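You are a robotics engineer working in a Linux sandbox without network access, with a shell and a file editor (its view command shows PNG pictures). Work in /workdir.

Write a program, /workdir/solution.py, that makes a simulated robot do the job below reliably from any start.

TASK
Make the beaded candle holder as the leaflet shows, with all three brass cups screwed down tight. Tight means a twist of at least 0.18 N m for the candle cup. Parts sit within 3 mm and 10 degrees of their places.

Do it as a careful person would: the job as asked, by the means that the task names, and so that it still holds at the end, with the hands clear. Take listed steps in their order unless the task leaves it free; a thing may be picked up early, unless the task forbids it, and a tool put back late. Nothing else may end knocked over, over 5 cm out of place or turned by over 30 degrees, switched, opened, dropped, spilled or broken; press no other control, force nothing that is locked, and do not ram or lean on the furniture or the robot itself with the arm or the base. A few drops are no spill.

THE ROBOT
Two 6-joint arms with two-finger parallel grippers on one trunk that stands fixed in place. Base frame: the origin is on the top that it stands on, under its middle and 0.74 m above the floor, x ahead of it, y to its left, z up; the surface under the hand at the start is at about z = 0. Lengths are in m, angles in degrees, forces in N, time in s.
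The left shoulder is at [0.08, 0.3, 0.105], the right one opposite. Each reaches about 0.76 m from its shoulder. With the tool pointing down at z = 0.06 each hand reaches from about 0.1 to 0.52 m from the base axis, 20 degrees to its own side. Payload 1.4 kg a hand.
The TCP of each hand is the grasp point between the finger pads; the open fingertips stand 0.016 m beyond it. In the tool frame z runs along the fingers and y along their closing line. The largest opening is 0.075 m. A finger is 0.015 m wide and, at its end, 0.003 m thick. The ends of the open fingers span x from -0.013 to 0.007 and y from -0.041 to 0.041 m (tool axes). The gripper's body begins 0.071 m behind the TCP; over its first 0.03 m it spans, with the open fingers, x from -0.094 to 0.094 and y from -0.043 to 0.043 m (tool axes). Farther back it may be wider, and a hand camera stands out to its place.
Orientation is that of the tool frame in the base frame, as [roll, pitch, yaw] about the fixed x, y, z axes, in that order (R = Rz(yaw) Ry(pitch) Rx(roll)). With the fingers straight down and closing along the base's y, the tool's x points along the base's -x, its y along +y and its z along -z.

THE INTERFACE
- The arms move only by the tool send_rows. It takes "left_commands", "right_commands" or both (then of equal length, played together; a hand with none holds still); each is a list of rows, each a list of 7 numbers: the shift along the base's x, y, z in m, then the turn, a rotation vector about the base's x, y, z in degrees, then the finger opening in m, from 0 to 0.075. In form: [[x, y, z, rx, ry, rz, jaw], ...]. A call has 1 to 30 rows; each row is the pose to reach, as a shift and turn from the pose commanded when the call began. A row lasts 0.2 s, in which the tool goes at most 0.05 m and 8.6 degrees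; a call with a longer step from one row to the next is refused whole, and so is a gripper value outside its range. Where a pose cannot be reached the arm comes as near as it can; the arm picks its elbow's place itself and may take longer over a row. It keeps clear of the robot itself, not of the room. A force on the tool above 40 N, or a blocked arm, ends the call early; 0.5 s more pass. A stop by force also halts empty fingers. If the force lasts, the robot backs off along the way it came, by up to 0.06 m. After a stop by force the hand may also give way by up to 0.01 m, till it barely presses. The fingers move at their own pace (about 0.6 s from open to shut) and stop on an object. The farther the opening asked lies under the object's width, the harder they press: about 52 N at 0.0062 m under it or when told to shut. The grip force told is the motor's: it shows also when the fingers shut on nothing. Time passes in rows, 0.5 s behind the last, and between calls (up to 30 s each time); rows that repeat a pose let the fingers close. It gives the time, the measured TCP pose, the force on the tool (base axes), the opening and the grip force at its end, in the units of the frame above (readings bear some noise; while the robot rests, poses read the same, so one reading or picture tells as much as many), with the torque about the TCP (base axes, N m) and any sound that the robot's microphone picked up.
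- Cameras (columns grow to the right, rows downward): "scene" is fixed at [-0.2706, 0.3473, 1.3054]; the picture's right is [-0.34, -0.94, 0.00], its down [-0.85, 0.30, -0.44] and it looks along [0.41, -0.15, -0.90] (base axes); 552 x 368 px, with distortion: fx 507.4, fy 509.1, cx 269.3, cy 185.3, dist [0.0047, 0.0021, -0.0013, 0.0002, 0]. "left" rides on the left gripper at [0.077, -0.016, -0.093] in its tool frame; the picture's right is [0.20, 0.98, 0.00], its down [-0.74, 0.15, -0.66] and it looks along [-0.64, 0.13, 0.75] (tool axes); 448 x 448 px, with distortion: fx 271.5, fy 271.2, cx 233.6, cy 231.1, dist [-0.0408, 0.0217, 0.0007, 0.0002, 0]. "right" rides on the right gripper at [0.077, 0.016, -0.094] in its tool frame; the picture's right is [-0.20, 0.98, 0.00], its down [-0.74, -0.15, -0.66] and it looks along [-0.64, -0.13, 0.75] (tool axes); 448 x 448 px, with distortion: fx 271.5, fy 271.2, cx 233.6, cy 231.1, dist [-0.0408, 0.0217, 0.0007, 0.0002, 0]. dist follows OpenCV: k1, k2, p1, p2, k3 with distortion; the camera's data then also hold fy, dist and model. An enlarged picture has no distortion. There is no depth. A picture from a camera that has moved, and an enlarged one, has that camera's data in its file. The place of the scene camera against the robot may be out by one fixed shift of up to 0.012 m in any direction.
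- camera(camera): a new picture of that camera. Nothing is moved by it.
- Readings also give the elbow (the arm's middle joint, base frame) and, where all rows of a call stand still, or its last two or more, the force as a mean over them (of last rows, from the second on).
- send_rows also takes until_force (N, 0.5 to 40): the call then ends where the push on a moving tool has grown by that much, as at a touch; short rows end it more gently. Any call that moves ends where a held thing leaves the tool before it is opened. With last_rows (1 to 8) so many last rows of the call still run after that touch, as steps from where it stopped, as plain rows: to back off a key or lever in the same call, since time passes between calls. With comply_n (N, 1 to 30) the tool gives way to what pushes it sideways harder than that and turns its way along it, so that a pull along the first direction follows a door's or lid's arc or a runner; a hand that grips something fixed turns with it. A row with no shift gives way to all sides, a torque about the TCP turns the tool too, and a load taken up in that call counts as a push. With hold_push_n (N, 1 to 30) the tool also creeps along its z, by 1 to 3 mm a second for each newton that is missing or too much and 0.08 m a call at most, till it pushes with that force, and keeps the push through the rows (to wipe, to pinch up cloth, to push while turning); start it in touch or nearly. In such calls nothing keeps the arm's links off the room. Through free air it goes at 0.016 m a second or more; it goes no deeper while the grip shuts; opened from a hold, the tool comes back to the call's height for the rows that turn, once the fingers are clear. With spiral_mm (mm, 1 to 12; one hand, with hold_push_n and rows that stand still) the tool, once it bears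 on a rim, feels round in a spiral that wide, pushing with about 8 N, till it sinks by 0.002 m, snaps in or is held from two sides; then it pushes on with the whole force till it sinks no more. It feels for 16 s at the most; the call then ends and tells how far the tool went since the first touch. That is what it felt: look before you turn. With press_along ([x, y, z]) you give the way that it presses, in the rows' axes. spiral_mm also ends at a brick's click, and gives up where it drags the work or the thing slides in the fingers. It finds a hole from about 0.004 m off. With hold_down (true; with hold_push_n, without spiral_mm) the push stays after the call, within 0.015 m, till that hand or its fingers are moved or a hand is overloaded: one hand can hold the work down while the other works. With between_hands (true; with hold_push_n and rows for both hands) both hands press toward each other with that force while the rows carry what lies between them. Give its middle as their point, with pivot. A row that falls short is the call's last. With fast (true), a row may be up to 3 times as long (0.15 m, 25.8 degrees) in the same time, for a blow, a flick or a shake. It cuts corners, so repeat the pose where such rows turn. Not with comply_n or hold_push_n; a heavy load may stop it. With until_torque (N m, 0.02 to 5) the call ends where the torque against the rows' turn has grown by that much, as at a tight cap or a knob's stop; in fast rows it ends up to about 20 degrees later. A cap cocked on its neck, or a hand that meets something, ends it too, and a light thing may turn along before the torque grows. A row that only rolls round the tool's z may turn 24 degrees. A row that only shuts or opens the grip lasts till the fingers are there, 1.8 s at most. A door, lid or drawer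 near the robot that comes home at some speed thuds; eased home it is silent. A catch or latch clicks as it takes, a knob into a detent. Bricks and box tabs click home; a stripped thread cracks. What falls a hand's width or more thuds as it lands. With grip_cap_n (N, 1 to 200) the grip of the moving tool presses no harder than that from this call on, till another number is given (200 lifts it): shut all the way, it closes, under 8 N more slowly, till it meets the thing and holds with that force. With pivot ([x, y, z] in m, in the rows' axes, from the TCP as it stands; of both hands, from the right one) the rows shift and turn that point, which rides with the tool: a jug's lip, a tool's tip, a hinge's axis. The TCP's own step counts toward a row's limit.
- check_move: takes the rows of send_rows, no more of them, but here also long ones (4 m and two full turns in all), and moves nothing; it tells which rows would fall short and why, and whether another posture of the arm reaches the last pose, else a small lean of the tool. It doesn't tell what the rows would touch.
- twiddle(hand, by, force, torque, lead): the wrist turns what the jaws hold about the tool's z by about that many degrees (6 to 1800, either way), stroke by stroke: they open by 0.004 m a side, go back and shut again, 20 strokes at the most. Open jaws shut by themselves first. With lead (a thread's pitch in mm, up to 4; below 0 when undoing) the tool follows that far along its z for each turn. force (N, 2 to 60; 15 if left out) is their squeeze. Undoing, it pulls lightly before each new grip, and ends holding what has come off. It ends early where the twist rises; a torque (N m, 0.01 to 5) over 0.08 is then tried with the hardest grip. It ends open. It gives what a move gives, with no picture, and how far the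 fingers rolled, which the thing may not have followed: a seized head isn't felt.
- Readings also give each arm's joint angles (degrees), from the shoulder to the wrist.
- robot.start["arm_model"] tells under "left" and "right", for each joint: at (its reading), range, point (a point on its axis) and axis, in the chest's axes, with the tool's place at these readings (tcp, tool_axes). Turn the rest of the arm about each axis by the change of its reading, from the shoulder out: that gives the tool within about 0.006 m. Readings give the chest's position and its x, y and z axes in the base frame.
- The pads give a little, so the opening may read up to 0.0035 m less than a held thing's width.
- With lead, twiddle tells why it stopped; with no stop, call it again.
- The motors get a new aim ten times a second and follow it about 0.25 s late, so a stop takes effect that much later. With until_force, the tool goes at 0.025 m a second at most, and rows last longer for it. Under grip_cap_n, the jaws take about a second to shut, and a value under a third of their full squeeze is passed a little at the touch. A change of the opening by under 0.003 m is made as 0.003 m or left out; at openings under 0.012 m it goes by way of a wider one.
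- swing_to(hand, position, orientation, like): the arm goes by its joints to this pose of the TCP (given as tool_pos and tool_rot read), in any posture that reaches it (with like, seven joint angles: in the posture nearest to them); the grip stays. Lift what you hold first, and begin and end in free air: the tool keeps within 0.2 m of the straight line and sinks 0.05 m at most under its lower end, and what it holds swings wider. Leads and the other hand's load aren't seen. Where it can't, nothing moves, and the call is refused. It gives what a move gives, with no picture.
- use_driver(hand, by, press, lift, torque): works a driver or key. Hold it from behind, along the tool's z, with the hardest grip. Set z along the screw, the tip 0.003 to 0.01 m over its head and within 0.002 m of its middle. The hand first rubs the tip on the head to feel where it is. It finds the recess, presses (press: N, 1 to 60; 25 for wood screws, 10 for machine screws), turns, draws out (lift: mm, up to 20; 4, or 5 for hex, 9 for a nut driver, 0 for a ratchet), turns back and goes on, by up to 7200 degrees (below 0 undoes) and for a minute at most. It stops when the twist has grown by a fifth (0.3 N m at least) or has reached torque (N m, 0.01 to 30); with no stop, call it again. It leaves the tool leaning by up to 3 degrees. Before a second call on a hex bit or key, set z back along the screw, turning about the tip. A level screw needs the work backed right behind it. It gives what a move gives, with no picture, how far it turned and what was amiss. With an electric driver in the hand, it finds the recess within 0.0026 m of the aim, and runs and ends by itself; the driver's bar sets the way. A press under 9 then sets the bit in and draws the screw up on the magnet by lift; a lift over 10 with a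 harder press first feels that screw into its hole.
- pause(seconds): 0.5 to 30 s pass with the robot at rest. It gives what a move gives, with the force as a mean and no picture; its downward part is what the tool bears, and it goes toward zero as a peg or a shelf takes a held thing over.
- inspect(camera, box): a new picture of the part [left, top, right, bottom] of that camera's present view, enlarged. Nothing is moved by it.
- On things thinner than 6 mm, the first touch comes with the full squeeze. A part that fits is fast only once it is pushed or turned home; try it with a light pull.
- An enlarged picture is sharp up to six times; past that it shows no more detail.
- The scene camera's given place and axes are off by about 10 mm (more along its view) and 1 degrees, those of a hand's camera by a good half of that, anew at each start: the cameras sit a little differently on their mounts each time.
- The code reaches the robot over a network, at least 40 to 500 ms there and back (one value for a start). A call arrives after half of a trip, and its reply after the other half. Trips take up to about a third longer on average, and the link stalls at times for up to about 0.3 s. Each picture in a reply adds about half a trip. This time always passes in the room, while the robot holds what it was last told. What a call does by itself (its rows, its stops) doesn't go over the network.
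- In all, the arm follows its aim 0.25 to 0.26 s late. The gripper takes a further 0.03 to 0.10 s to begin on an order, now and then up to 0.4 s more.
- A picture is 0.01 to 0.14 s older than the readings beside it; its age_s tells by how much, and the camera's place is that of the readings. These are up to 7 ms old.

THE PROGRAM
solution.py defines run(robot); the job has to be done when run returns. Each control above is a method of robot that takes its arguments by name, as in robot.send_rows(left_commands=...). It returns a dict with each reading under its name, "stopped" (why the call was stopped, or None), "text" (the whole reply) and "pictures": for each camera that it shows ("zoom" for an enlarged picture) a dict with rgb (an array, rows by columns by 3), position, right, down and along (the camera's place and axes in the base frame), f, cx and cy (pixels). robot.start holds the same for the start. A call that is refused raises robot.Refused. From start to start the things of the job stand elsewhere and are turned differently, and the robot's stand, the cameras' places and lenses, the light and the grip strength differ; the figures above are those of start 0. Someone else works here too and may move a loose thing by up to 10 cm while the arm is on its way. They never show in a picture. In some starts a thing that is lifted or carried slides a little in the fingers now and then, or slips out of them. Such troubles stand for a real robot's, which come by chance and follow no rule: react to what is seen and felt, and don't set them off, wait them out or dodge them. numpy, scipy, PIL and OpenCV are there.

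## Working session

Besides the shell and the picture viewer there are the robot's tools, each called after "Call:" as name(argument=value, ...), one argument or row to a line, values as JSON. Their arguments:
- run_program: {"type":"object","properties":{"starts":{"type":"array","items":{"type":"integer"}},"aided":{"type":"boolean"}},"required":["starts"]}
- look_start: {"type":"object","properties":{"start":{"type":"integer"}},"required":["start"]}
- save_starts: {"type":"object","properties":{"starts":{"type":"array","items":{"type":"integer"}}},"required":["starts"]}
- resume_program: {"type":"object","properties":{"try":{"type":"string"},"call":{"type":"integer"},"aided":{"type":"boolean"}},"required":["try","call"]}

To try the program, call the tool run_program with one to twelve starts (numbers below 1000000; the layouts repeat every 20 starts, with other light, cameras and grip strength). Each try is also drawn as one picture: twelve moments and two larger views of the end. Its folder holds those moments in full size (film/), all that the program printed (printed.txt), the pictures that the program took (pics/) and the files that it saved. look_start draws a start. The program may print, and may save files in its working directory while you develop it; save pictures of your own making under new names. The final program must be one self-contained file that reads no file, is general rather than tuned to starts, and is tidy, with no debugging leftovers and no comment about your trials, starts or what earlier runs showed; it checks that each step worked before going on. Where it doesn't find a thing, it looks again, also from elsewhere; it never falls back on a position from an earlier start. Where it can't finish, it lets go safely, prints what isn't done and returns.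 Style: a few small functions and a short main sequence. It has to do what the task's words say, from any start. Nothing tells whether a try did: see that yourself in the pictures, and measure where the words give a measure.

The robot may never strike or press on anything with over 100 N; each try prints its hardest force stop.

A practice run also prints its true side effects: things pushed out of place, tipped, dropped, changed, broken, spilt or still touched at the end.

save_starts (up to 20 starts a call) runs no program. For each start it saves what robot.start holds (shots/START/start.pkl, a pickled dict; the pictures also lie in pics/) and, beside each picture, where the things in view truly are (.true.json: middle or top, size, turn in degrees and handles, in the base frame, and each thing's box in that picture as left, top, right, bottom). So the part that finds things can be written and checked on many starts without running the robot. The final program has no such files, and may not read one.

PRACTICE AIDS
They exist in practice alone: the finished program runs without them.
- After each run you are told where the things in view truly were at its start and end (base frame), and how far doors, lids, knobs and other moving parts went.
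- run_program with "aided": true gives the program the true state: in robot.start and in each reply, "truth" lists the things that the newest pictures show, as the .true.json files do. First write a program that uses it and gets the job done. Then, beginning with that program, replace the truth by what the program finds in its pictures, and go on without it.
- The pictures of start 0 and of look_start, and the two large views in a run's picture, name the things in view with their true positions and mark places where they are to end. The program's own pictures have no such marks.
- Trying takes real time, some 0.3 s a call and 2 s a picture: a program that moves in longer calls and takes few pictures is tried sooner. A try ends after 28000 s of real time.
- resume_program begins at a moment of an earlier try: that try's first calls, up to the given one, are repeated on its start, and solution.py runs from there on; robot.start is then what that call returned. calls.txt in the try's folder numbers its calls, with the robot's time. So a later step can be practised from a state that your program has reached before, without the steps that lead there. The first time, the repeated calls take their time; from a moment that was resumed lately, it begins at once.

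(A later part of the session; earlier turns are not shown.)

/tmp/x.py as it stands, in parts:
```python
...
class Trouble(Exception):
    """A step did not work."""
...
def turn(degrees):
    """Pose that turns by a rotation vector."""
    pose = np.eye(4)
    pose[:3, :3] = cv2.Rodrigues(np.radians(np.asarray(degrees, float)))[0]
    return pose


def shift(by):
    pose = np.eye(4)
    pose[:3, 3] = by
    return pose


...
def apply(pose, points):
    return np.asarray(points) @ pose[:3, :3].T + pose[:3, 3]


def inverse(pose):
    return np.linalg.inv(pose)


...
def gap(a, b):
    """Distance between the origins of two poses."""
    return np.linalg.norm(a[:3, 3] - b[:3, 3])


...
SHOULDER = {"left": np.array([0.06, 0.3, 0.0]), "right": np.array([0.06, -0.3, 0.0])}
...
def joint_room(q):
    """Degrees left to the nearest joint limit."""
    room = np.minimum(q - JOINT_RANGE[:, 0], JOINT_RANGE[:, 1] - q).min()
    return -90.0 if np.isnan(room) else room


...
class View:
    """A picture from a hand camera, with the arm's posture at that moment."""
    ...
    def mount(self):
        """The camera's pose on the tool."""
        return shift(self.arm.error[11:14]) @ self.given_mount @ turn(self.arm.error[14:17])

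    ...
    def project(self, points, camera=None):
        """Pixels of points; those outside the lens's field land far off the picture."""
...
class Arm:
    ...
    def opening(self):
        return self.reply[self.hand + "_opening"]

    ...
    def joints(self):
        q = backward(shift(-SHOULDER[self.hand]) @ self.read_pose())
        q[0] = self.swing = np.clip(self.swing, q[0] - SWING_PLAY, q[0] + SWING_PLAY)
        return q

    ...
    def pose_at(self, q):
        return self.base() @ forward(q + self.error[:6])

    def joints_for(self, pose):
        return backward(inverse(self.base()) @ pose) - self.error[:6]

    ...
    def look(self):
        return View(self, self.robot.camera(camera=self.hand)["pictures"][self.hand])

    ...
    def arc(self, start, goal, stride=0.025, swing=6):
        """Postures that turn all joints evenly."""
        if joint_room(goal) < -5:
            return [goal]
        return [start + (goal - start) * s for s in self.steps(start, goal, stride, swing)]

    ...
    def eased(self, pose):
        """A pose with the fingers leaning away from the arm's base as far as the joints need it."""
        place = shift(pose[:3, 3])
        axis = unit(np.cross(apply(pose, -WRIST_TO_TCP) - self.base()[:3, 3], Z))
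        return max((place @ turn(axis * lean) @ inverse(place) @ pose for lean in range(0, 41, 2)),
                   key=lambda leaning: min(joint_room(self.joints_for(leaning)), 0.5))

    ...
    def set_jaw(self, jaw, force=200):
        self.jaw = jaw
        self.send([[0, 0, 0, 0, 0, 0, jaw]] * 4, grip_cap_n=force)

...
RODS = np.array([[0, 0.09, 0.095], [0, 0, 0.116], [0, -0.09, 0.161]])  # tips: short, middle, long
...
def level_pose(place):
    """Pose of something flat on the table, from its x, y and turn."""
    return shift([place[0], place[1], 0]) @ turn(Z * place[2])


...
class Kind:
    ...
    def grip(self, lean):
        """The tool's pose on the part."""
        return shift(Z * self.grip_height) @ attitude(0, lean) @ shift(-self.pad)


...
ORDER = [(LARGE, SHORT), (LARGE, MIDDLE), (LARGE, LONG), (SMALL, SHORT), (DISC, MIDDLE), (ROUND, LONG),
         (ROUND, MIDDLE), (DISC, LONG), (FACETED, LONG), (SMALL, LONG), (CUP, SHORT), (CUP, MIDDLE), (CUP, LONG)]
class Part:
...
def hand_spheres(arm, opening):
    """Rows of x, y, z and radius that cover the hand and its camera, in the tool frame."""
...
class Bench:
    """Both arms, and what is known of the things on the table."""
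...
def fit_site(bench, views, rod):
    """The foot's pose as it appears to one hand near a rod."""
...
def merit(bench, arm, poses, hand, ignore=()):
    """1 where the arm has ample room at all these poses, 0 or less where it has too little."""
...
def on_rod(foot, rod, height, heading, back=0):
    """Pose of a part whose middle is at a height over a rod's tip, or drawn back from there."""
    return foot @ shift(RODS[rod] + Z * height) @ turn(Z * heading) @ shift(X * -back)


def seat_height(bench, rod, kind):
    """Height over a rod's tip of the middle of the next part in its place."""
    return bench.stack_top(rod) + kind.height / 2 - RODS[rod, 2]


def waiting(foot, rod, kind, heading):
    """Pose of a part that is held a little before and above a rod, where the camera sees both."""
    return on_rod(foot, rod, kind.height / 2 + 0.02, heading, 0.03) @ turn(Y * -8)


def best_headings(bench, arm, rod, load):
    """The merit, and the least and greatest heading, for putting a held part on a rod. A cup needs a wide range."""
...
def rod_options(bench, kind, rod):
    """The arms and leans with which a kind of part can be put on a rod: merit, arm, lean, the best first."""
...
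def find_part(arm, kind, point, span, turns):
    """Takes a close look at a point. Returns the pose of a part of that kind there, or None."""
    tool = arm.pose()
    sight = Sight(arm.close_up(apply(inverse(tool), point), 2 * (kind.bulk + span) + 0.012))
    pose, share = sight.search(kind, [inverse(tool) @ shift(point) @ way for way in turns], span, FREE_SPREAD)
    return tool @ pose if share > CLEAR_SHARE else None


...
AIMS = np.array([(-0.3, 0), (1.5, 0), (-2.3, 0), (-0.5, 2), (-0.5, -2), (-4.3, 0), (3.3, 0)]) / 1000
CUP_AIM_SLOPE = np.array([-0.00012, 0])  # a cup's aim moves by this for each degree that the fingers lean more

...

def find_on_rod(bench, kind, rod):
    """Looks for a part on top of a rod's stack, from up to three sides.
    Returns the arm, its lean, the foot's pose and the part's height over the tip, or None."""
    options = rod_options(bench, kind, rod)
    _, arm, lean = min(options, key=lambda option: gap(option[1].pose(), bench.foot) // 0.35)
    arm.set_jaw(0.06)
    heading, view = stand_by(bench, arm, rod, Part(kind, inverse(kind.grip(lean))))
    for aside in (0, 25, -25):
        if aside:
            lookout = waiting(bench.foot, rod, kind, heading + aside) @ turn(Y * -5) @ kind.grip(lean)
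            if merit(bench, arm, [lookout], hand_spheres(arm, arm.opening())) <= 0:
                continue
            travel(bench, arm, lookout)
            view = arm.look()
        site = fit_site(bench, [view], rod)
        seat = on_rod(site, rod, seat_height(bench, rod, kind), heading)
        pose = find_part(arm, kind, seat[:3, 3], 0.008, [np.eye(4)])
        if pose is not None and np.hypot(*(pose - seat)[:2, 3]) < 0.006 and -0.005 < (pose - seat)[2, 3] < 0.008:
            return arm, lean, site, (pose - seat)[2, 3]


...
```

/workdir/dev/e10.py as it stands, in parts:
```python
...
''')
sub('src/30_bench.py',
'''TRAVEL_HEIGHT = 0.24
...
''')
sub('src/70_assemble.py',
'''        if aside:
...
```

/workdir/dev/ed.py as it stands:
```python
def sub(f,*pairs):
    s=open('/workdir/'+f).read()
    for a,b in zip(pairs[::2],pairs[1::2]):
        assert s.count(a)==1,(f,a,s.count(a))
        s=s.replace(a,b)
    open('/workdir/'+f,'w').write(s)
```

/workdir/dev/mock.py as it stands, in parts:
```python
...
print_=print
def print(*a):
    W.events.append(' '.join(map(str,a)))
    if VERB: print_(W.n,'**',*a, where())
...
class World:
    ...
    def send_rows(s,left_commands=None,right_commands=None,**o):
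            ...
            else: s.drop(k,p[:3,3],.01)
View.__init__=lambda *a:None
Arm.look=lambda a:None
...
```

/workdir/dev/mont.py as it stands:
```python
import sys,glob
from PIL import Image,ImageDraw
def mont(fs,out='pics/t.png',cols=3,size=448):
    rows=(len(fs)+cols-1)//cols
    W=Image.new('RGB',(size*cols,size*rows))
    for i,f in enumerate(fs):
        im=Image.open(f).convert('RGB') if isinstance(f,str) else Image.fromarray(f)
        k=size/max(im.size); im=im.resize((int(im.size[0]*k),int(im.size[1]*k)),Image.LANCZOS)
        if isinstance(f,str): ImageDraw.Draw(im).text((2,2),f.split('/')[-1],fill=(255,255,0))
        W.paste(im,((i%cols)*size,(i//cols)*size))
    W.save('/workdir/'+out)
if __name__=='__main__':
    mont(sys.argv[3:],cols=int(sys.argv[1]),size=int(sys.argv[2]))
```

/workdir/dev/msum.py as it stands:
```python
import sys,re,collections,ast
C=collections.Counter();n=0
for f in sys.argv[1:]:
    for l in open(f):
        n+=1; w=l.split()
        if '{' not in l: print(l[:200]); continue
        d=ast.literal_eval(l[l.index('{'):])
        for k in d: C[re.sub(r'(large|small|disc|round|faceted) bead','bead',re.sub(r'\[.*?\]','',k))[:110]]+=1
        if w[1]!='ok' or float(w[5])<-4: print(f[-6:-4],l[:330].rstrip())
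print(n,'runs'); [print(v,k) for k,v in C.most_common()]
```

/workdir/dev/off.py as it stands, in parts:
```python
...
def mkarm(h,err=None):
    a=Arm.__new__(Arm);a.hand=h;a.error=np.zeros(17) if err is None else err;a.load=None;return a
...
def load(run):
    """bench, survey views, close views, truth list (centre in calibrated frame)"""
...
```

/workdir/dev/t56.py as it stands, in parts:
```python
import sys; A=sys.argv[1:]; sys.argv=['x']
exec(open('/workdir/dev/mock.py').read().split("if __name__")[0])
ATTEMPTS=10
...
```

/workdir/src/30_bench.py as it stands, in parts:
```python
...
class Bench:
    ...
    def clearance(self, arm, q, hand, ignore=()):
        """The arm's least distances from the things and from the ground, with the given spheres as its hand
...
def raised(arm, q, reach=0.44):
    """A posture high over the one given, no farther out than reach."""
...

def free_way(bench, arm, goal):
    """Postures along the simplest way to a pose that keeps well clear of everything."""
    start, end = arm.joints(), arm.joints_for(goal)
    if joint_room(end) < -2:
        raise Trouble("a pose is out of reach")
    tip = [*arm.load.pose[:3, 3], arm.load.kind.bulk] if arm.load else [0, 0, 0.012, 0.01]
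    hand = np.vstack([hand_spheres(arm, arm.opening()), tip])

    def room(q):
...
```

View /workdir/pics/t.png

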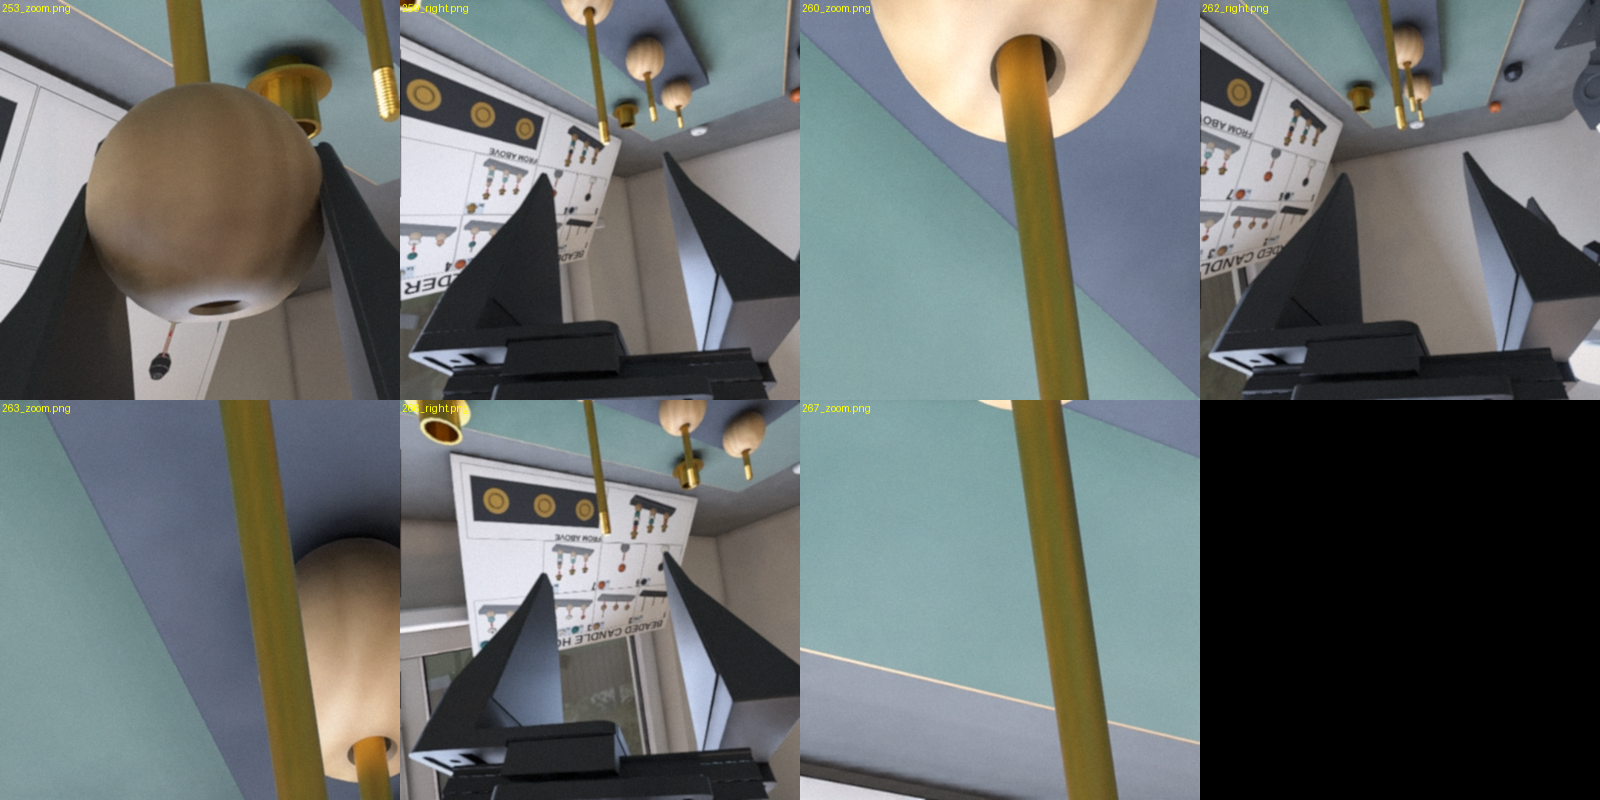

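```bash
cd /workdir/dev; cat > e12.py <<'E'
from ed import sub
s=open('/workdir/src/70_assemble.py').read()
old=s[s.index('def find_on_rod'):s.index('        pose = find_part(arm, kind, seat')]
sub('src/70_assemble.py',old,'''def views_of_seat(bench, arm, kind, rod, lean):
    """Pictures from up to three sides of a rod, each from so far back that it shows the next part's place."""
    _, least, most = best_headings(bench, arm, rod, Part(kind, inverse(kind.grip(lean))))
    seat, view = apply(bench.foot, RODS[rod] + Z * seat_height(bench, rod, kind)), arm.wide_view
    for aside, leaning in ((0, 0), (25, 5), (-25, 5)):
        near = waiting(bench.foot, rod, kind, (least + most) / 2 + aside) @ turn(Y * -leaning)
        for pose in (near @ shift(X * -back) @ kind.grip(lean) for back in np.arange(0, 0.13, 0.015)):
            in_view = view.project(seat, pose @ view.mount())[1] > PICTURE_MARGIN
            if in_view and merit(bench, arm, [pose], hand_spheres(arm, arm.jaw)) > 0:
                travel(bench, arm, pose)
                yield arm.look()
                break


def find_on_rod(bench, kind, rod):
    """Looks for a part on top of a rod's stack.
    Returns the arm, its lean, the foot's pose and the part's height over its place, or None."""
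    _, arm, lean = min(rod_options(bench, kind, rod), key=lambda option: gap(option[1].pose(), bench.foot) // 0.35)
    arm.set_jaw(0.06)
    for view in views_of_seat(bench, arm, kind, rod, lean):
        site = fit_site(bench, [view], rod)
        seat = on_rod(site, rod, seat_height(bench, rod, kind), 0)
''',
'''CUP_AIM_SLOPE =''','''PICTURE_MARGIN = 45  # pixels that a part needs between its middle and the picture's edge
CUP_AIM_SLOPE =''')
E
python e12.py; python strip.py /tmp/x.py; cat > t58.py <<'E'
import sys; sys.argv=['x']
src=open('/workdir/dev/mock.py').read().split("if __name__")[0]
exec(src)
def travel(b,a,p): got.append(p)
for fx,fy in itertools.product((.305,.355),(.035,.085,.135,.185,.235)):
    w=World(int(fx*1000+fy*1000),0); b=Bench(w); b.foot=b.board=level_pose([fx,fy,0]); b.leaflet=level_pose([fx+.167,fy,0]); out=[]
    for a,t in zip(b.arms,w.bench.arms): a.error=t.error; a.jaw=.06
    for kind,rod in ORDER:
        O=rod_options(b,kind,rod); s=''
        for arm in b.arms:
            o=[o for o in O if o[1] is arm]
            if o:
                got=[]; list(views_of_seat(b,arm,kind,rod,o[0][2])); tip=apply(b.foot,RODS[rod])
                s+=f'{arm.hand[0]}{o[0][2]}:'+','.join('%d'%(np.hypot(*(p[:2,3]-tip[:2]))*100) for p in got)+' '
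        out.append(s); b.stacks[rod].append(kind)
    print_(fx,fy,'| '.join(out))
E
python - <<'E'
s=open('/workdir/dev/mock.py').read()
s=s.replace("View.__init__=lambda *a:None","""_st=pickle.load(open('/workdir/shots/0/start.pkl','rb')); _V={}
for h in SHOULDER:
    a=mkarm(h); a.reply=_st; a.swing=0; _V[h]=View(a,_st['pictures'][h]).__dict__
View.__init__=lambda v,arm,p:v.__dict__.update(_V[arm.hand],arm=arm)""")
open('/workdir/dev/mock.py','w').write(s)
E
python t58.py
```

```text
1731 lines
big calibrate 27
big free_way 29
undefined set()
0.305 0.035 l25:3,3,3 r25:3,3,3 | l25:3,3,3 r25:3,3,3 | l25:4,6,6 r25:4,6,6 | l25:3,3,3 r25:3,3,3 | l25:3,3,3 r25:3,3,3 | l25:3,3,3 r25:3,3,3 | l25:3,3,3 r25:3,3,3 | l25:3,3,3 r25:3,3,3 | l25:3,3,3 r25:3,3,3 | l25:3,3,3 r25:3,3,3 | l25:3,3,3 r35:3,3,3 | l25:3,3,3 r25:3,3,3 | l35:3,3,3 r35:3,3,3 
0.305 0.085 l25:3,3,3 r40:3,3,3 | l25:3,3,3 r25:3,3,3 | l25:4,6,6 r25:4,6,6 | l25:3,3,3 r35:3,3,3 | l25:3,3,3 r25:3,3,3 | l25:3,3,3 r25:3,3,3 | l25:3,3,3 r25:3,3,3 | l25:3,3,3 r25:3,3,3 | l25:3,3,3 r25:3,3,3 | l25:3,3,3 r25:3,3,3 | l25:3,3,3 | l25:3,3,3 r30:3,3,3 | l40:3,3,3 r40:3,3,3 
0.305 0.135 l25:3,3,3 | l30:3,3,3 r25:3,3,3 | l25:4,6,6 r25:4,6,6 | l25:3,3,3 | l25:3,3,3 r25:3,3,3 | l25:3,3,3 r25:3,3,3 | l25:3,3,3 r25:3,3,3 | l25:3,3,3 r25:3,3,3 | l25:3,3,3 r25:3,3,3 | l25:3,3,3 r25:3,3,3 | l25:3,3,3 | l25:3,3,3 r30:3,3,3 | l40:3,3,3 r40:3,3,3 
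0.305 0.185 l25:3,3,3 | l25:3,3,3 r40:3,5,5 | l25:4,6,6 r30:6,6,6 | l25:3,3,3 | l25:3,3,3 r40:3,4,4 | l25:3,3,3 r30:3,3,3 | l25:3,3,3 r40:3,3,3 | l25:3,3,3 r25:3,3,3 | l25:3,3,3 r30:3,3,3 | l25:3,3,3 r25:3,3,3 | l25:3,3,3 | l25:3,3,3 | l30:3,3,3 r40:3,3,3 
0.305 0.235 l25:3,3,3 | l25:3,3,3 | l25:4,6,6 r35:7,9,9 | l25:3,3,3 | l25:3,3,3 | l25:3,3,3 r35:3,5,5 | l25:3,3,3 | l25:3,3,3 r35:3,3,3 | l25:3,3,3 r35:3,3,3 | l25:3,3,3 r35:3,3,3 | l25:3,3,3 | l25:3,3,3 | l30:3,3,3 r40:3,3,3 
0.355 0.035 l25:3,3,3 r30:3,3,3 | l25:3,3,3 r25:3,3,3 | l25:4,6,6 r25:4,6,6 | l25:3,3,3 r30:3,3,3 | l25:3,3,3 r25:3,3,3 | l25:3,3,3 r25:3,3,3 | l25:3,3,3 r25:3,3,3 | l25:3,3,3 r25:3,3,3 | l25:3,3,3 r25:3,3,3 | l25:3,3,3 r25:3,3,3 | l25:3,3,3 r35:3,3,3 | l25:3,3,3 r30:3,3,3 | l40:3,3,3 r40:3,3,3 
0.355 0.085 l25:3,3,3 r40:3,3,3 | l30:3,3,3 r25:3,3,3 | l25:4,6,6 r25:4,6,6 | l25:3,3,3 r40:3,3,3 | l25:3,3,3 r25:3,3,3 | l25:3,3,3 r25:3,3,3 | l25:3,3,3 r25:3,3,3 | l25:3,3,3 r25:3,3,3 | l25:3,3,3 r25:3,3,3 | l25:3,3,3 r25:3,3,3 | l25:3,3,3 | l25:3,3,3 r30:3,3,3 | l35:3,3,3 r40:3,3,3 
0.355 0.135 l25:3,3,3 | l25:3,3,3 r30:3,3,3 | l25:4,6,6 r25:4,6,6 | l25:3,3,3 | l25:3,3,3 r30:3,3,3 | l25:3,3,3 r25:3,3,3 | l25:3,3,3 r30:3,3,3 | l25:3,3,3 r25:3,3,3 | l25:3,3,3 r25:3,3,3 | l25:3,3,3 r25:3,3,3 | l25:3,3,3 | l25:3,3,3 r35:3,3,3 | l35:3,3,3 r40:3,3,3 
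0.355 0.185 l25:3,3,3 | l25:3,3,3 | l25:4,6,6 r30:6,6,6 | l25:3,3,3 | l25:3,3,3 r40:3,4,4 | l25:3,3,3 r30:3,3,3 | l25:3,3,3 | l25:3,3,3 r30:3,3,3 | l25:3,3,3 r30:3,3,3 | l25:3,3,3 r30:3,3,3 | l25:3,3,3 | l25:3,3,3 | l40:3,3,3 r40:3,3,3 
0.355 0.235 l25:3,3,3 | l25:3,3,3 | l25:4,6,6 r40:9,10,10 | l25:3,3,3 | l25:3,3,3 | l25:3,3,3 r40:5,6,6 | l25:3,3,3 | l25:3,3,3 r40:3,4,4 | l25:3,3,3 r40:3,3,3 | l25:3,3,3 r40:3,3,3 | l25:3,3,3 | l25:3,3,3 | l30:3,3,3 
```

```bash
cd /workdir/runs/044_start176; sed -n 458,476p calls.txt | tr '\n' ';'; cd pics; python - <<'E'
import glob,os
fs=sorted(glob.glob('*.png'),key=lambda f:int(f.split('_')[0]))
z=[f for f in fs if 'zoom' in f]
print([f for f in fs if 505<int(f.split('_')[0])<625])
E
```

```text
458 723.7 s camera;459 724.0 s inspect;460 726.5 s send_rows;461 730.6 s send_rows;462 735.0 s send_rows;463 735.2 s inspect;464 737.9 s send_rows;465 739.0 s send_rows;466 740.6 s send_rows;467 741.9 s send_rows;468 743.9 s send_rows;469 746.8 s send_rows;470 748.8 s send_rows;471 750.5 s send_rows;472 751.5 s send_rows;473 755.6 s send_rows;474 757.6 s send_rows;475 757.7 s camera;476 760.0 s send_rows;['506_zoom.png', '511_zoom.png', '523_left.png', '525_left.png', '527_left.png', '529_left.png', '531_left.png', '534_left.png', '536_left.png', '538_left.png', '540_left.png', '542_left.png', '544_left.png', '546_left.png', '550_right.png', '552_right.png', '554_right.png', '556_right.png', '558_right.png', '560_right.png', '563_right.png', '565_right.png', '567_right.png', '571_left.png', '572_zoom.png', '574_left.png', '575_zoom.png', '577_left.png', '578_zoom.png', '581_zoom.png', '590_zoom.png', '592_left.png', '593_zoom.png', '596_left.png', '597_zoom.png', '605_zoom.png']
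```

```bash
cd /workdir/runs/044_start176/pics; python /workdir/dev/mont.py 4 400 511_zoom.png 525_left.png 536_left.png 581_zoom.png
```

```text
(no output)
```

View /workdir/pics/t.png

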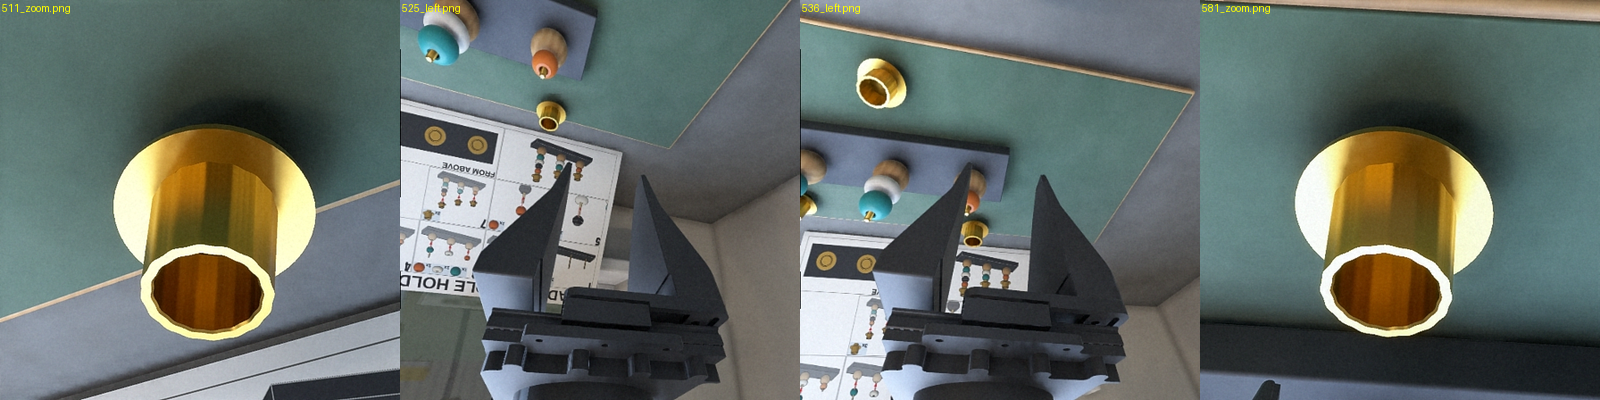

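```bash
cd /workdir; cat > solution.py <<'E'
def show(tag, r):
    print(tag, r['time_s'], r['left_tool_pos'], r['left_tool_rot'], r['left_opening'], r['left_grasp_force'], r['left_wrist_force'], r['stopped'])
def run(robot):
    show('start', robot.start)
    robot.inspect(camera='left', box=[130, 90, 330, 290])
    r = robot.send_rows(left_commands=[[0, 0, 0, 0, 0, 0, 0]] * 4, grip_cap_n=32); show('shut', r)
    robot.inspect(camera='left', box=[130, 90, 330, 290])
    r = robot.send_rows(left_commands=[[0, 0, z / 100, 0, 0, 0, 0] for z in (1, 2, 3, 4, 5, 5)]); show('lift', r)
    robot.inspect(camera='left', box=[130, 90, 330, 290])
E
```

```text
(no output)
```

Call:
resume_program(
  try="044_start176",
  call=468,
)

```text
start 176: the program ran to its end; ended at 749 s after 5 calls; force stops 0; side effects: none; picture: runs/045_start176/film.png
truly, at the start (base frame, m): large bead middle [0.407, -0.055, 0.029], turned 158.0 degrees; small bead middle [0.399, 0.383, 0.023], turned -117.0 degrees; large bead middle [0.193, 0.556, 0.017], turned -180.0 degrees; disc bead middle [0.223, 0.055, 0.02], turned 8.0 degrees; round bead middle [0.213, 0.134, 0.025], turned 179.0 degrees; large bead middle [0.146, -0.005, 0.017], turned 66.0 degrees; round bead middle [0.334, -0.15, 0.013], turned -175.0 degrees; disc bead middle [0.151, 0.413, 0.008], turned 175.0 degrees; faceted bead middle [0.16, 0.363, 0.014], turned -19.0 degrees; small bead middle [0.254, 0.006, 0.023], turned 58.0 degrees; candle cup middle [0.413, 0.284, 0.03], turned 114.0 degrees; candle cup middle [0.213, 0.185, 0.03], turned 90.0 degrees; candle cup middle [0.391, 0.041, 0.03], turned -22.0 degrees; slate foot middle [0.305, 0.185, 0.086], turned -90.0 degrees; candle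 board middle [0.305, 0.185, 0.006], turned -90.0 degrees; candle holder leaflet middle [0.577, 0.212, 0.133], turned -90.0 degrees
truly, at the end (base frame, m): large bead middle [0.305, 0.186, 0.049], turned -164.0 degrees; small bead middle [0.304, 0.275, 0.076], turned -147.0 degrees; disc bead middle [0.305, 0.185, 0.073], turned 16.0 degrees; round bead middle [0.305, 0.186, 0.094], turned -125.0 degrees; large bead middle [0.306, 0.095, 0.049], turned 77.0 degrees; disc bead middle [0.304, 0.096, 0.099], turned 172.0 degrees; faceted bead middle [0.304, 0.096, 0.119], turned -5.0 degrees; small bead middle [0.305, 0.096, 0.142], turned 59.0 degrees; candle cup middle [0.413, 0.284, 0.03], turned 112.0 degrees; candle cup middle [0.213, 0.185, 0.03], turned 90.0 degrees; candle cup middle [0.391, 0.041, 0.03], turned -22.0 degrees; slate foot middle [0.305, 0.185, 0.086], turned -90.0 degrees; candle board middle [0.305, 0.185, 0.006], turned -90.0 degrees; candle holder leaflet middle [0.577, 0.212, 0.133], turned -90.0 degrees; polish bottle middle [0.195, -0.46, 0.041], turned -90.0 degrees; care kit leaflet middle [0.414, -0.515, 0.133], turned -90.0 degrees
start 743.9 [0.4093, 0.2867, 0.0434] [-178.3, 24.9, 150.8] 0.0254 31.1 [0.4, -0.2, 0.0] None
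shut 745.5 [0.4093, 0.2867, 0.0433] [-178.3, 24.9, 150.8] 0.0254 31.4 [0.4, 0.2, 0.3] None
lift 748.5 [0.4105, 0.286, 0.0892] [-177.9, 24.3, 150.9] 0.0 13.8 [-0.9, 1.0, 0.3] stopped in row 6 (left hand): the held thing left the tool; the commanded pose is now the measured one
```

```bash
cd /workdir/dev; cat > e13.py <<'E'
from ed import sub
s=open('/workdir/src/30_bench.py').read()
old=s[s.index('def free_way'):s.index('def travel')]
sub('src/30_bench.py',old,'''def routes(arm, start, end):
    """Lists of postures through which an arm can go from one posture to another, the simplest first."""
    def level_with(q, other):
        return arm.joints_for(arm.eased(shift(Z * (arm.pose_at(other) - arm.pose_at(q))[2, 3]) @ arm.pose_at(q)))

    up, down = raised(arm, start), raised(arm, end)
    near, far = raised(arm, start, 0.2), raised(arm, end, 0.2)
    ahead = np.array([0.7, 1, 1, 1, 1, 0.7])
    for vias in ([], [level_with(end, start)], [level_with(start, end)], [up], [down], [up, down], [near, far],
                 [up, near, far, down], [near * ahead, far * ahead], [up * ahead, down * ahead],
                 [up * ahead, near * ahead, far * ahead, down * ahead]):
        if all(joint_room(q) >= 0.5 for q in vias):
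            yield [start, *vias, end]


def free_way(bench, arm, goal):
    """Postures along the simplest way to a pose that keeps well clear of everything."""
    def room(q):
        return min(bench.clearance(arm, q, hand))

    start, end = arm.joints(), arm.joints_for(goal)
    if joint_room(end) < -2:
        raise Trouble("a pose is out of reach")
    tip = [*arm.load.pose[:3, 3], arm.load.kind.bulk] if arm.load else [0, 0, 0.012, 0.01]
    hand = np.vstack([hand_spheres(arm, arm.opening()), tip])
    needed, ways = min(0.025, room(start), room(end)) - 0.003, []
    for stops in routes(arm, start, end):
        postures = [q for a, b in zip(stops, stops[1:]) for q in arm.arc(a, b)]
        ways.append((min(map(room, postures)), -len(stops), postures))
        if ways[-1][0] >= needed:
            return postures
    if max(way[0] for way in ways) < 0.005:
        raise Trouble("there is no free way")
    return max(ways, key=lambda way: way[:2])[2]


''')
E
python e13.py; python strip.py; cp ../solution.py final_v5.py; (timeout 560 python mock.py 1000 1019 1 > /tmp/m2.txt &); timeout 560 python mock.py 1020 1039 2 > /tmp/m3.txt; python msum.py /tmp/m2.txt /tmp/m3.txt
```

```text
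1736 lines
big calibrate 27
undefined set()
m2 1016 ok 370 24s 0 -7.0 (3, '<lambda>>survey>rise>glide') {}
m3 1025 FAIL 486 63s 18 5.0  {'the round bead cannot be grasped': 8}
40 runs
7 the bead is not in the fingers
4 the candle cup is not in the fingers
2 the bead cannot be grasped
1 the candle cup does not go onto the rod
1 there is no free way
1 the bead does not go onto the rod
```

```bash
cd /workdir; sed -n 40,227p src/20_calib.py; sed -n 100,202p src/25_parts.py
```

```text
def colour_step(view, pixels, normals, width=2.0):
    """How far along each normal the colour is halfway from one side's to the other's."""
    colours = profile(view.rgb, pixels, normals, np.linspace(-width, width, 17))
    before, after = colours[:, :3].mean(1, keepdims=True), colours[:, -3:].mean(1, keepdims=True)
    share = ((colours - before) * (after - before)).sum(2) / (((after - before) ** 2).sum(2) + 1e-6)
    return (0.5 - np.clip(share, -0.2, 1.2).mean(1)) * 2.125 * width


class Marks:
    """Points of a thing (in its own frame) and the lines in a picture on which they were found."""

    def __init__(self, view, points, pixels, normals, found):
        self.view, self.points, self.pixels, self.normals = view, points[found], pixels[found], normals[found]

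    def within(self, mask):
        return Marks(self.view, self.points, self.pixels, self.normals, sample(mask, self.pixels) > 0.99)

    def misfit(self, pose, camera):
        return ((self.view.project(apply(pose, self.points), camera) - self.pixels) * self.normals).sum(1)


def best_offsets(score, offsets, least):
    best = score.argmax(1)
    return offsets[best, None], (score.max(1) > least) & (best > 0) & (best < len(offsets) - 1)


def felt_marks(view, pose, points, to_felt, reach):
    """Finds where the green felt begins along the given edges."""
    to_felt = to_felt @ pose[:3, :3].T
    pixels, normals = across(view, view.camera(), apply(pose, points), np.cross(Z, to_felt), to_felt)
    offsets, green = np.arange(-reach, reach + 0.1, 0.25), tint(view, GREEN)
    rise = profile(green, pixels, normals, offsets + 1.5) - profile(green, pixels, normals, offsets - 1.5)
    offset, found = best_offsets(rise * (profile(green, pixels, normals, offsets + 3) > 0.05), offsets, 0.04)
    pixels = pixels + normals * offset
    pixels += normals * colour_step(view, pixels, normals)[:, None]
    return Marks(view, points, pixels, normals, found & (sample(view.open_sight(), pixels) > 0.99))


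def foot_marks(view, pose, reach):
    points, outward = rectangle(FOOT_HALF, FOOT_TOP - 0.0005, 0.006)
    facing = ((apply(inverse(pose), view.camera()[:3, 3]) - points) * outward).sum(1) > 0
    points[facing] += Z * (BOARD_TOP + 0.002 - FOOT_TOP) - outward[facing] * 0.0008
    return felt_marks(view, pose, points, outward, reach)


def board_marks(view, pose, reach):
    points, outward = rectangle(FELT_HALF, BOARD_TOP, 0.015)
    return felt_marks(view, pose, points, -outward, reach)


def rod_marks(view, pose, reach, covered=(FOOT_TOP,) * 3):
    """Finds the middle of the rods above the heights up to which they are covered."""
    points = np.array([[x, y, z] for (x, y, tip), low in zip(RODS, covered)
                       for z in np.arange(tip - 0.002, min(low + 0.002, tip - 0.003), -0.003)])
    world, camera = apply(pose, points), view.camera()
    pixels, normals = across(view, camera, world, Z, camera[:3, 0])
    half = np.linalg.norm(view.project(world + unit(np.cross(Z, world - camera[:3, 3])) * ROD_RADIUS) - pixels, axis=1)
    half, offsets, yellow = half[:, None], np.arange(-reach, reach + 0.1, 0.25), tint(view, YELLOW)
    sides = [profile(yellow, pixels, normals * s, s * offsets + half - 1.2)
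             - profile(yellow, pixels, normals * s, s * offsets + half + 1.2) for s in (-1, 1)]
    offset, found = best_offsets(sides[0] + sides[1] - abs(sides[0] - sides[1]) / 2, offsets, 0.25)
    pixels = pixels + normals * offset
    pixels += normals * sum(colour_step(view, pixels + s * normals * half, normals, 1.6) for s in (-1, 1))[:, None] / 2
    return Marks(view, points, pixels, normals, found & (sample(view.open_sight(), pixels) > 0.99))


CELL = 0.002
PLAN = np.stack(np.meshgrid(np.arange(0.04, 0.66, CELL), np.arange(-0.4, 0.72, CELL), indexing="ij"), -1)


def from_above(views, heights, rate, sight=lambda view: view.open_sight(0.008)):
    """A plan of the table: the mean of what rate makes of each picture, near pictures counting most."""
    points, total, count = np.dstack([PLAN, heights + np.zeros(PLAN.shape[:2])]), 0, 0.05
    for view in views:
        pixels = view.project(points)
        weight = (sample(sight(view), pixels) > 0.99) * 0.1 / ((points - view.camera()[:3, 3]) ** 2).sum(-1)
        total, count = total + weight[..., None] * np.atleast_3d(sample(rate(view), pixels)), count + weight[..., None]
    return np.float32(total / count)


def best_place(plan, pattern, turns, near=None, within=0.05):
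    """The score and the x, y and turn at which a plan is highest in the first zone of a pattern
    and lowest in the others."""
    grid, best = np.stack(np.meshgrid(*[np.arange(-130, 131) * CELL] * 2, indexing="ij"), -1), (0, None)
    for angle in turns:
        high, *lows = (zone / zone.sum() for zone in pattern(grid @ turn(Z * angle)[:2, :2]))
        score = cv2.filter2D(plan, -1, np.float32(high - np.mean(lows, axis=0)), borderType=cv2.BORDER_CONSTANT)
        if near is not None:
            score *= np.linalg.norm(PLAN - near[:2], axis=-1) < within
        cell = np.unravel_index(score.argmax(), score.shape)
        best = max(best, (score[cell], np.array([*PLAN[cell], angle])), key=lambda entry: entry[0])
    return best


def spot_foot(views, turns=range(-12, 13, 3), near=None, within=0.05):
    """Rough place of the foot: a gap of its size in the felt."""
    def pattern(grid):
        outside = beyond(grid, FOOT_HALF)
        return (outside > 0.004) & (outside < 0.03), outside < 0

    felt = from_above(views, (BOARD_TOP + FOOT_TOP) / 2, lambda view: np.clip(tint(view, GREEN) / 0.04 - 1.3, -1, 1))
    score, place = best_place(felt, pattern, turns, near, within)
    return place if score > 0.9 else None


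def fingertip_marks(arm):
    """Opens the fingers in steps and finds their tips as what is darker than in the other pictures."""
    views = []
    for jaw in (0.016, 0.038, 0.06):
        arm.set_jaw(jaw)
        views.append(arm.close_up(Z * 0.012, 0.11))
    return fingertips_in(views)


def fingertips_in(views):
    greys = [blur(view.rgb.mean(2), 0.8) for view in views]
    behind, found = np.max(greys, axis=0), []
    for view, grey in zip(views, greys):
        dark = cv2.morphologyEx(np.uint8(grey < 0.78 * behind), cv2.MORPH_OPEN, np.ones((3, 3)))
        points = (FINGERTIP + Y * view.opening / 2) * [[1, -1, 1], [1, 1, 1]]
        guess = view.project(points, view.mount())
        upward = unit(view.project(points.mean(0) + Z * 0.002, view.mount()) - guess.mean(0))
        count, labels, stats, _ = cv2.connectedComponentsWithStats(dark)
        tips = []
        for label in (n for n in range(1, count) if stats[n, cv2.CC_STAT_AREA] > 300):
            pixels = np.argwhere(labels == label)[:, ::-1]
            height = pixels @ upward
            tips.append(pixels[height > height.max() - 2.5].mean(0) + upward)
        pairs = [np.array(pair) for pair in itertools.permutations(tips, 2)
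                 if np.linalg.norm(pair[1] - pair[0] - guess[1] + guess[0]) < 0.15 * np.ptp(guess[:, 0]) + 3]
        if pairs:
            found.append((view, points, min(pairs, key=lambda pair: np.linalg.norm(pair - guess))))
    return found


def robust_fit(misfit, start, spread, tolerance, begin=None, steps=6):
    """Least squares that discounts stray marks and keeps each value near its start by its spread."""
    x, unit_step = (start if begin is None else begin) - start, np.eye(len(start)) * 1e-3
    x = x / spread
    for _ in range(steps):
        here = misfit(start + x * spread)
        slope = np.column_stack([(misfit(start + (x + d) * spread) - here) / 1e-3 for d in unit_step])
        weight = 1 / (tolerance ** 2 + here ** 2)
        change = np.linalg.solve(slope.T @ (slope * weight[:, None]) + np.eye(len(x)), -slope.T @ (weight * here) - x)
        x += change
        if abs(change).max() < 1e-3:
            break
    return start + x * spread


def calibrate(arms, views, tips, foot):
    """Fits the errors of the arms, and the places of the foot and the board, to all the pictures."""
    def unpack(values):
        for arm, error in zip(arms, values[6:].reshape(-1, 17)):
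            arm.error = error
        return level_pose(values[:3]), level_pose(values[:3] + values[3:6])

    def misfit(values, marks):
        poses = unpack(values)
        parts = [3 * (view.project(points, view.mount()) - pixels).ravel() for view, points, pixels in tips]
        for view, things in marks:
            camera = view.camera()
            parts += [found.misfit(poses[which], camera) for which, found in things]
        return np.concatenate(parts)

    start = np.concatenate([foot, np.zeros(3 + 17 * len(arms))])
    spread = np.concatenate([[0.1, 0.1, 10, 0.01, 0.01, 2], *[ERROR_SPREAD] * len(arms)])
    values = robust_fit(lambda v: misfit(v, []), start, spread, 5)
    marks = [(view, [(0, rough_foot_marks(view, foot))]) for view in views]
    for tolerance, reach in ((12, 12), (8, 7), (4, 4), (3, 2.5), (3, 0)):
        values = robust_fit(lambda v: misfit(v, marks), start, spread, tolerance, begin=values)
        foot_pose, board_pose = unpack(values)
        if reach:
            marks = [(view, [(0, foot_marks(view, foot_pose, reach)), (0, rod_marks(view, foot_pose, reach)),
                             (1, board_marks(view, board_pose, reach))]) for view in views]
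    left = misfit(values, marks)
    return foot_pose, board_pose, len(left), np.median(abs(left))


def rough_foot_marks(view, foot):
    """Marks on the foot's outline, wherever near the given place this one picture shows it."""
    place = spot_foot([view], near=foot, within=0.07)
    points, outward = rectangle(FOOT_HALF, FOOT_TOP, 0.02)
    pose = level_pose(foot if place is None else place)
    outward = outward @ pose[:3, :3].T
    pixels, normals = across(view, view.camera(), apply(pose, points), np.cross(Z, outward), outward)
    return Marks(view, points, pixels, normals, (sample(view.open_sight(), pixels) > 0.99) & (place is not None))
    def scale(self, pose):
        """Pixels to a metre at the part."""
        return self.view.focal[0] / gap(pose, self.mount)

    def edges(self, kind, pose):
        """Points on the edges that a part shows, and the edges' normals in the picture."""
        eye, spacing = apply(inverse(pose), self.mount[:3, 3]), 0.002 * self.scale(pose)
        found, nearer = [], []
        for piece in kind.pieces[::1 if eye[2] > 0 else -1]:
            pixels = self.pixels(pose, piece)
            hull = cv2.convexHull(np.float32(pixels), returnPoints=False).ravel()
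            points, normals = loop_marks(piece[hull], pixels[hull], spacing)
            pixels, free = self.pixels(pose, points), np.ones(len(points), bool)
            for their_pixels, their_normals in nearer:
                free &= ((pixels[:, None] - their_pixels) * their_normals).sum(2).max(1, initial=0) > spacing / 4
            nearer.append((pixels, normals))
            found.append((points[free], normals[free]))
        for radius, z in kind.rims:
            if (eye[2] - z) * np.sign(z) > (-0.05 if kind is CUP else 0.1) * np.linalg.norm(eye):
                points = rings([(radius, z)], 24)
                points, normals = loop_marks(points, self.pixels(pose, points), spacing * (0.4 + 40 * radius))
                sunk = kind.height / 2 - abs(z) > 1e-4
                shown = (points[:, :2] @ eye[:2] < radius * abs(eye[2] - z)) | (not sunk)
                found.append((points[shown], normals[shown]))
        points, normals = map(np.vstack, zip(*found))
        shown = ~self.behind_finger(apply(pose, points))
        return points[shown], normals[shown]

    def behind_finger(self, points):
        eye, hidden = self.mount[:3, 3], False
        for x in (FINGER_EDGE, 0, -0.01, -0.02):
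            share = np.minimum((x - eye[0]) / (points[:, :1] - eye[0]), 1)
            x, y, z = (eye + (points - eye) * share).T
            beyond_face = abs(y) - self.view.opening / 2
            hidden |= (x < FINGER_EDGE + 1e-4) & (z < 0.017 + np.minimum(0, x + 0.005)) & (beyond_face > 0)\
                & (beyond_face < 0.004 + 0.35 * (0.016 - z))
        return hidden

    def strength(self, pixels, normals, offsets):
        """How clearly an edge runs across each normal at the offsets along it."""
        return crossing(profile(self.tensor, pixels, normals, offsets), normals)

    def marks(self, kind, pose, reach):
        """The clearest edge within reach of each of the part's edge points."""
        points, normals = self.edges(kind, pose)
        pixels, reach = self.pixels(pose, points), max(reach * self.scale(pose), 1.5)
        offsets = np.linspace(-reach, reach, 2 * int(reach * 1.5) + 3)
        strength = self.strength(pixels, normals, offsets)
        best = (np.sqrt(np.maximum(strength, 0)) * (1 - 0.5 * (offsets / reach) ** 2))[:, 1:-1].argmax(1) + 1
        before, peak, after = (strength[np.arange(len(best)), best + n] for n in (-1, 0, 1))
        finer = np.clip((after - before) / (2 * np.maximum(2 * peak - before - after, 1e-6)), -1, 1)
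        pixels = pixels + normals * (offsets[best] + finer * (offsets[1] - offsets[0]))[:, None]
        return Marks(self.view, points, pixels, normals, peak > 0.006)

    def fit(self, kind, start, spread, reaches):
        """Moves a pose, by about its spread in x, y, z and about x and y, till the edges agree."""
        def moved(values):
            return start @ shift(values[:3]) @ turn([*values[3:], 0])

        values = np.zeros(5)
        for reach in reaches:
            marks, scale = self.marks(kind, moved(values), reach), self.scale(start)
            if len(marks.points) > 8:
                values = robust_fit(lambda v: marks.misfit(moved(v), self.mount) / scale, np.zeros(5), spread,
                                    max(reach / 3, 0.4 / scale), begin=values, steps=2)
        return moved(values)

    def slide(self, kind, pose, span):
        """Slides a pose across the line of sight to where its edges agree best. Gives that agreement too."""
        points, normals = self.edges(kind, pose)
        step = np.linspace(-span, span, 2 * int(span / 0.001) + 1)
        shifts = np.stack(np.meshgrid(step, step), -1).reshape(-1, 2)
        pixels = self.pixels(pose, points)[:, None] + shifts * self.scale(pose)
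        agreement = (np.minimum(crossing(sample(self.coarse, pixels), normals) / 0.02, 1) - 0.3).sum(0)
        best = agreement.argmax()
        return agreement[best], shift(self.mount[:3, :2] @ shifts[best]) @ pose

    def evidence(self, kind, pose):
        """How clearly each of the part's edge points lies on an edge, from 0 to 1."""
        points, normals = self.edges(kind, pose)
        slack = max(0.5, 0.0002 * self.scale(pose))
        strength = self.strength(self.pixels(pose, points), normals, [-slack, 0, slack]).max(1)
        return np.maximum(strength, 0) / (np.maximum(strength, 0) + 0.012)

    def search(self, kind, guesses, span, spread):
        """The pose that fits best, starting from several guesses, and the share of its edges that are seen."""
        poses = [self.fit(kind, guesses[0], spread, REACHES[3:])]
        for span in (span, 0.004):
            rough = sorted((self.slide(kind, guess, span) for guess in guesses), key=lambda entry: -entry[0])
            poses += [self.fit(kind, pose, spread, REACHES[n % 2:]) for n, (_, pose) in enumerate(rough[:30])]
            best = max(poses, key=lambda pose: (self.evidence(kind, pose) - 0.35).sum())
            line_of_sight = unit((best - self.mount)[:3, 3])
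            guesses = [best @ turn([x, y, 0]) for x in (0, -14, 14) for y in (0, -14, 14)]
            guesses += [shift(line_of_sight * farther) @ best for farther in (-0.006, -0.003, 0.003, 0.006)]
        best = self.fit(kind, best, spread, (0.0006, 0.0005))
        return best, self.evidence(kind, best).sum() / max(len(self.edges(kind, best)[0]), 30)


def all_turns(kind, count=140):
    """Turns that point a part's axis every way, upright first. A bead's two ends are alike."""
    z, angle = np.linspace(1, -1, count), np.arange(count) * np.pi * (3 - 5 ** 0.5)
    axes = np.column_stack([np.sqrt(1 - z * z) * np.cos(angle), np.sqrt(1 - z * z) * np.sin(angle), z])
    return [pointing(axis) for axis in axes if kind is CUP or axis[2] > -0.02]
```

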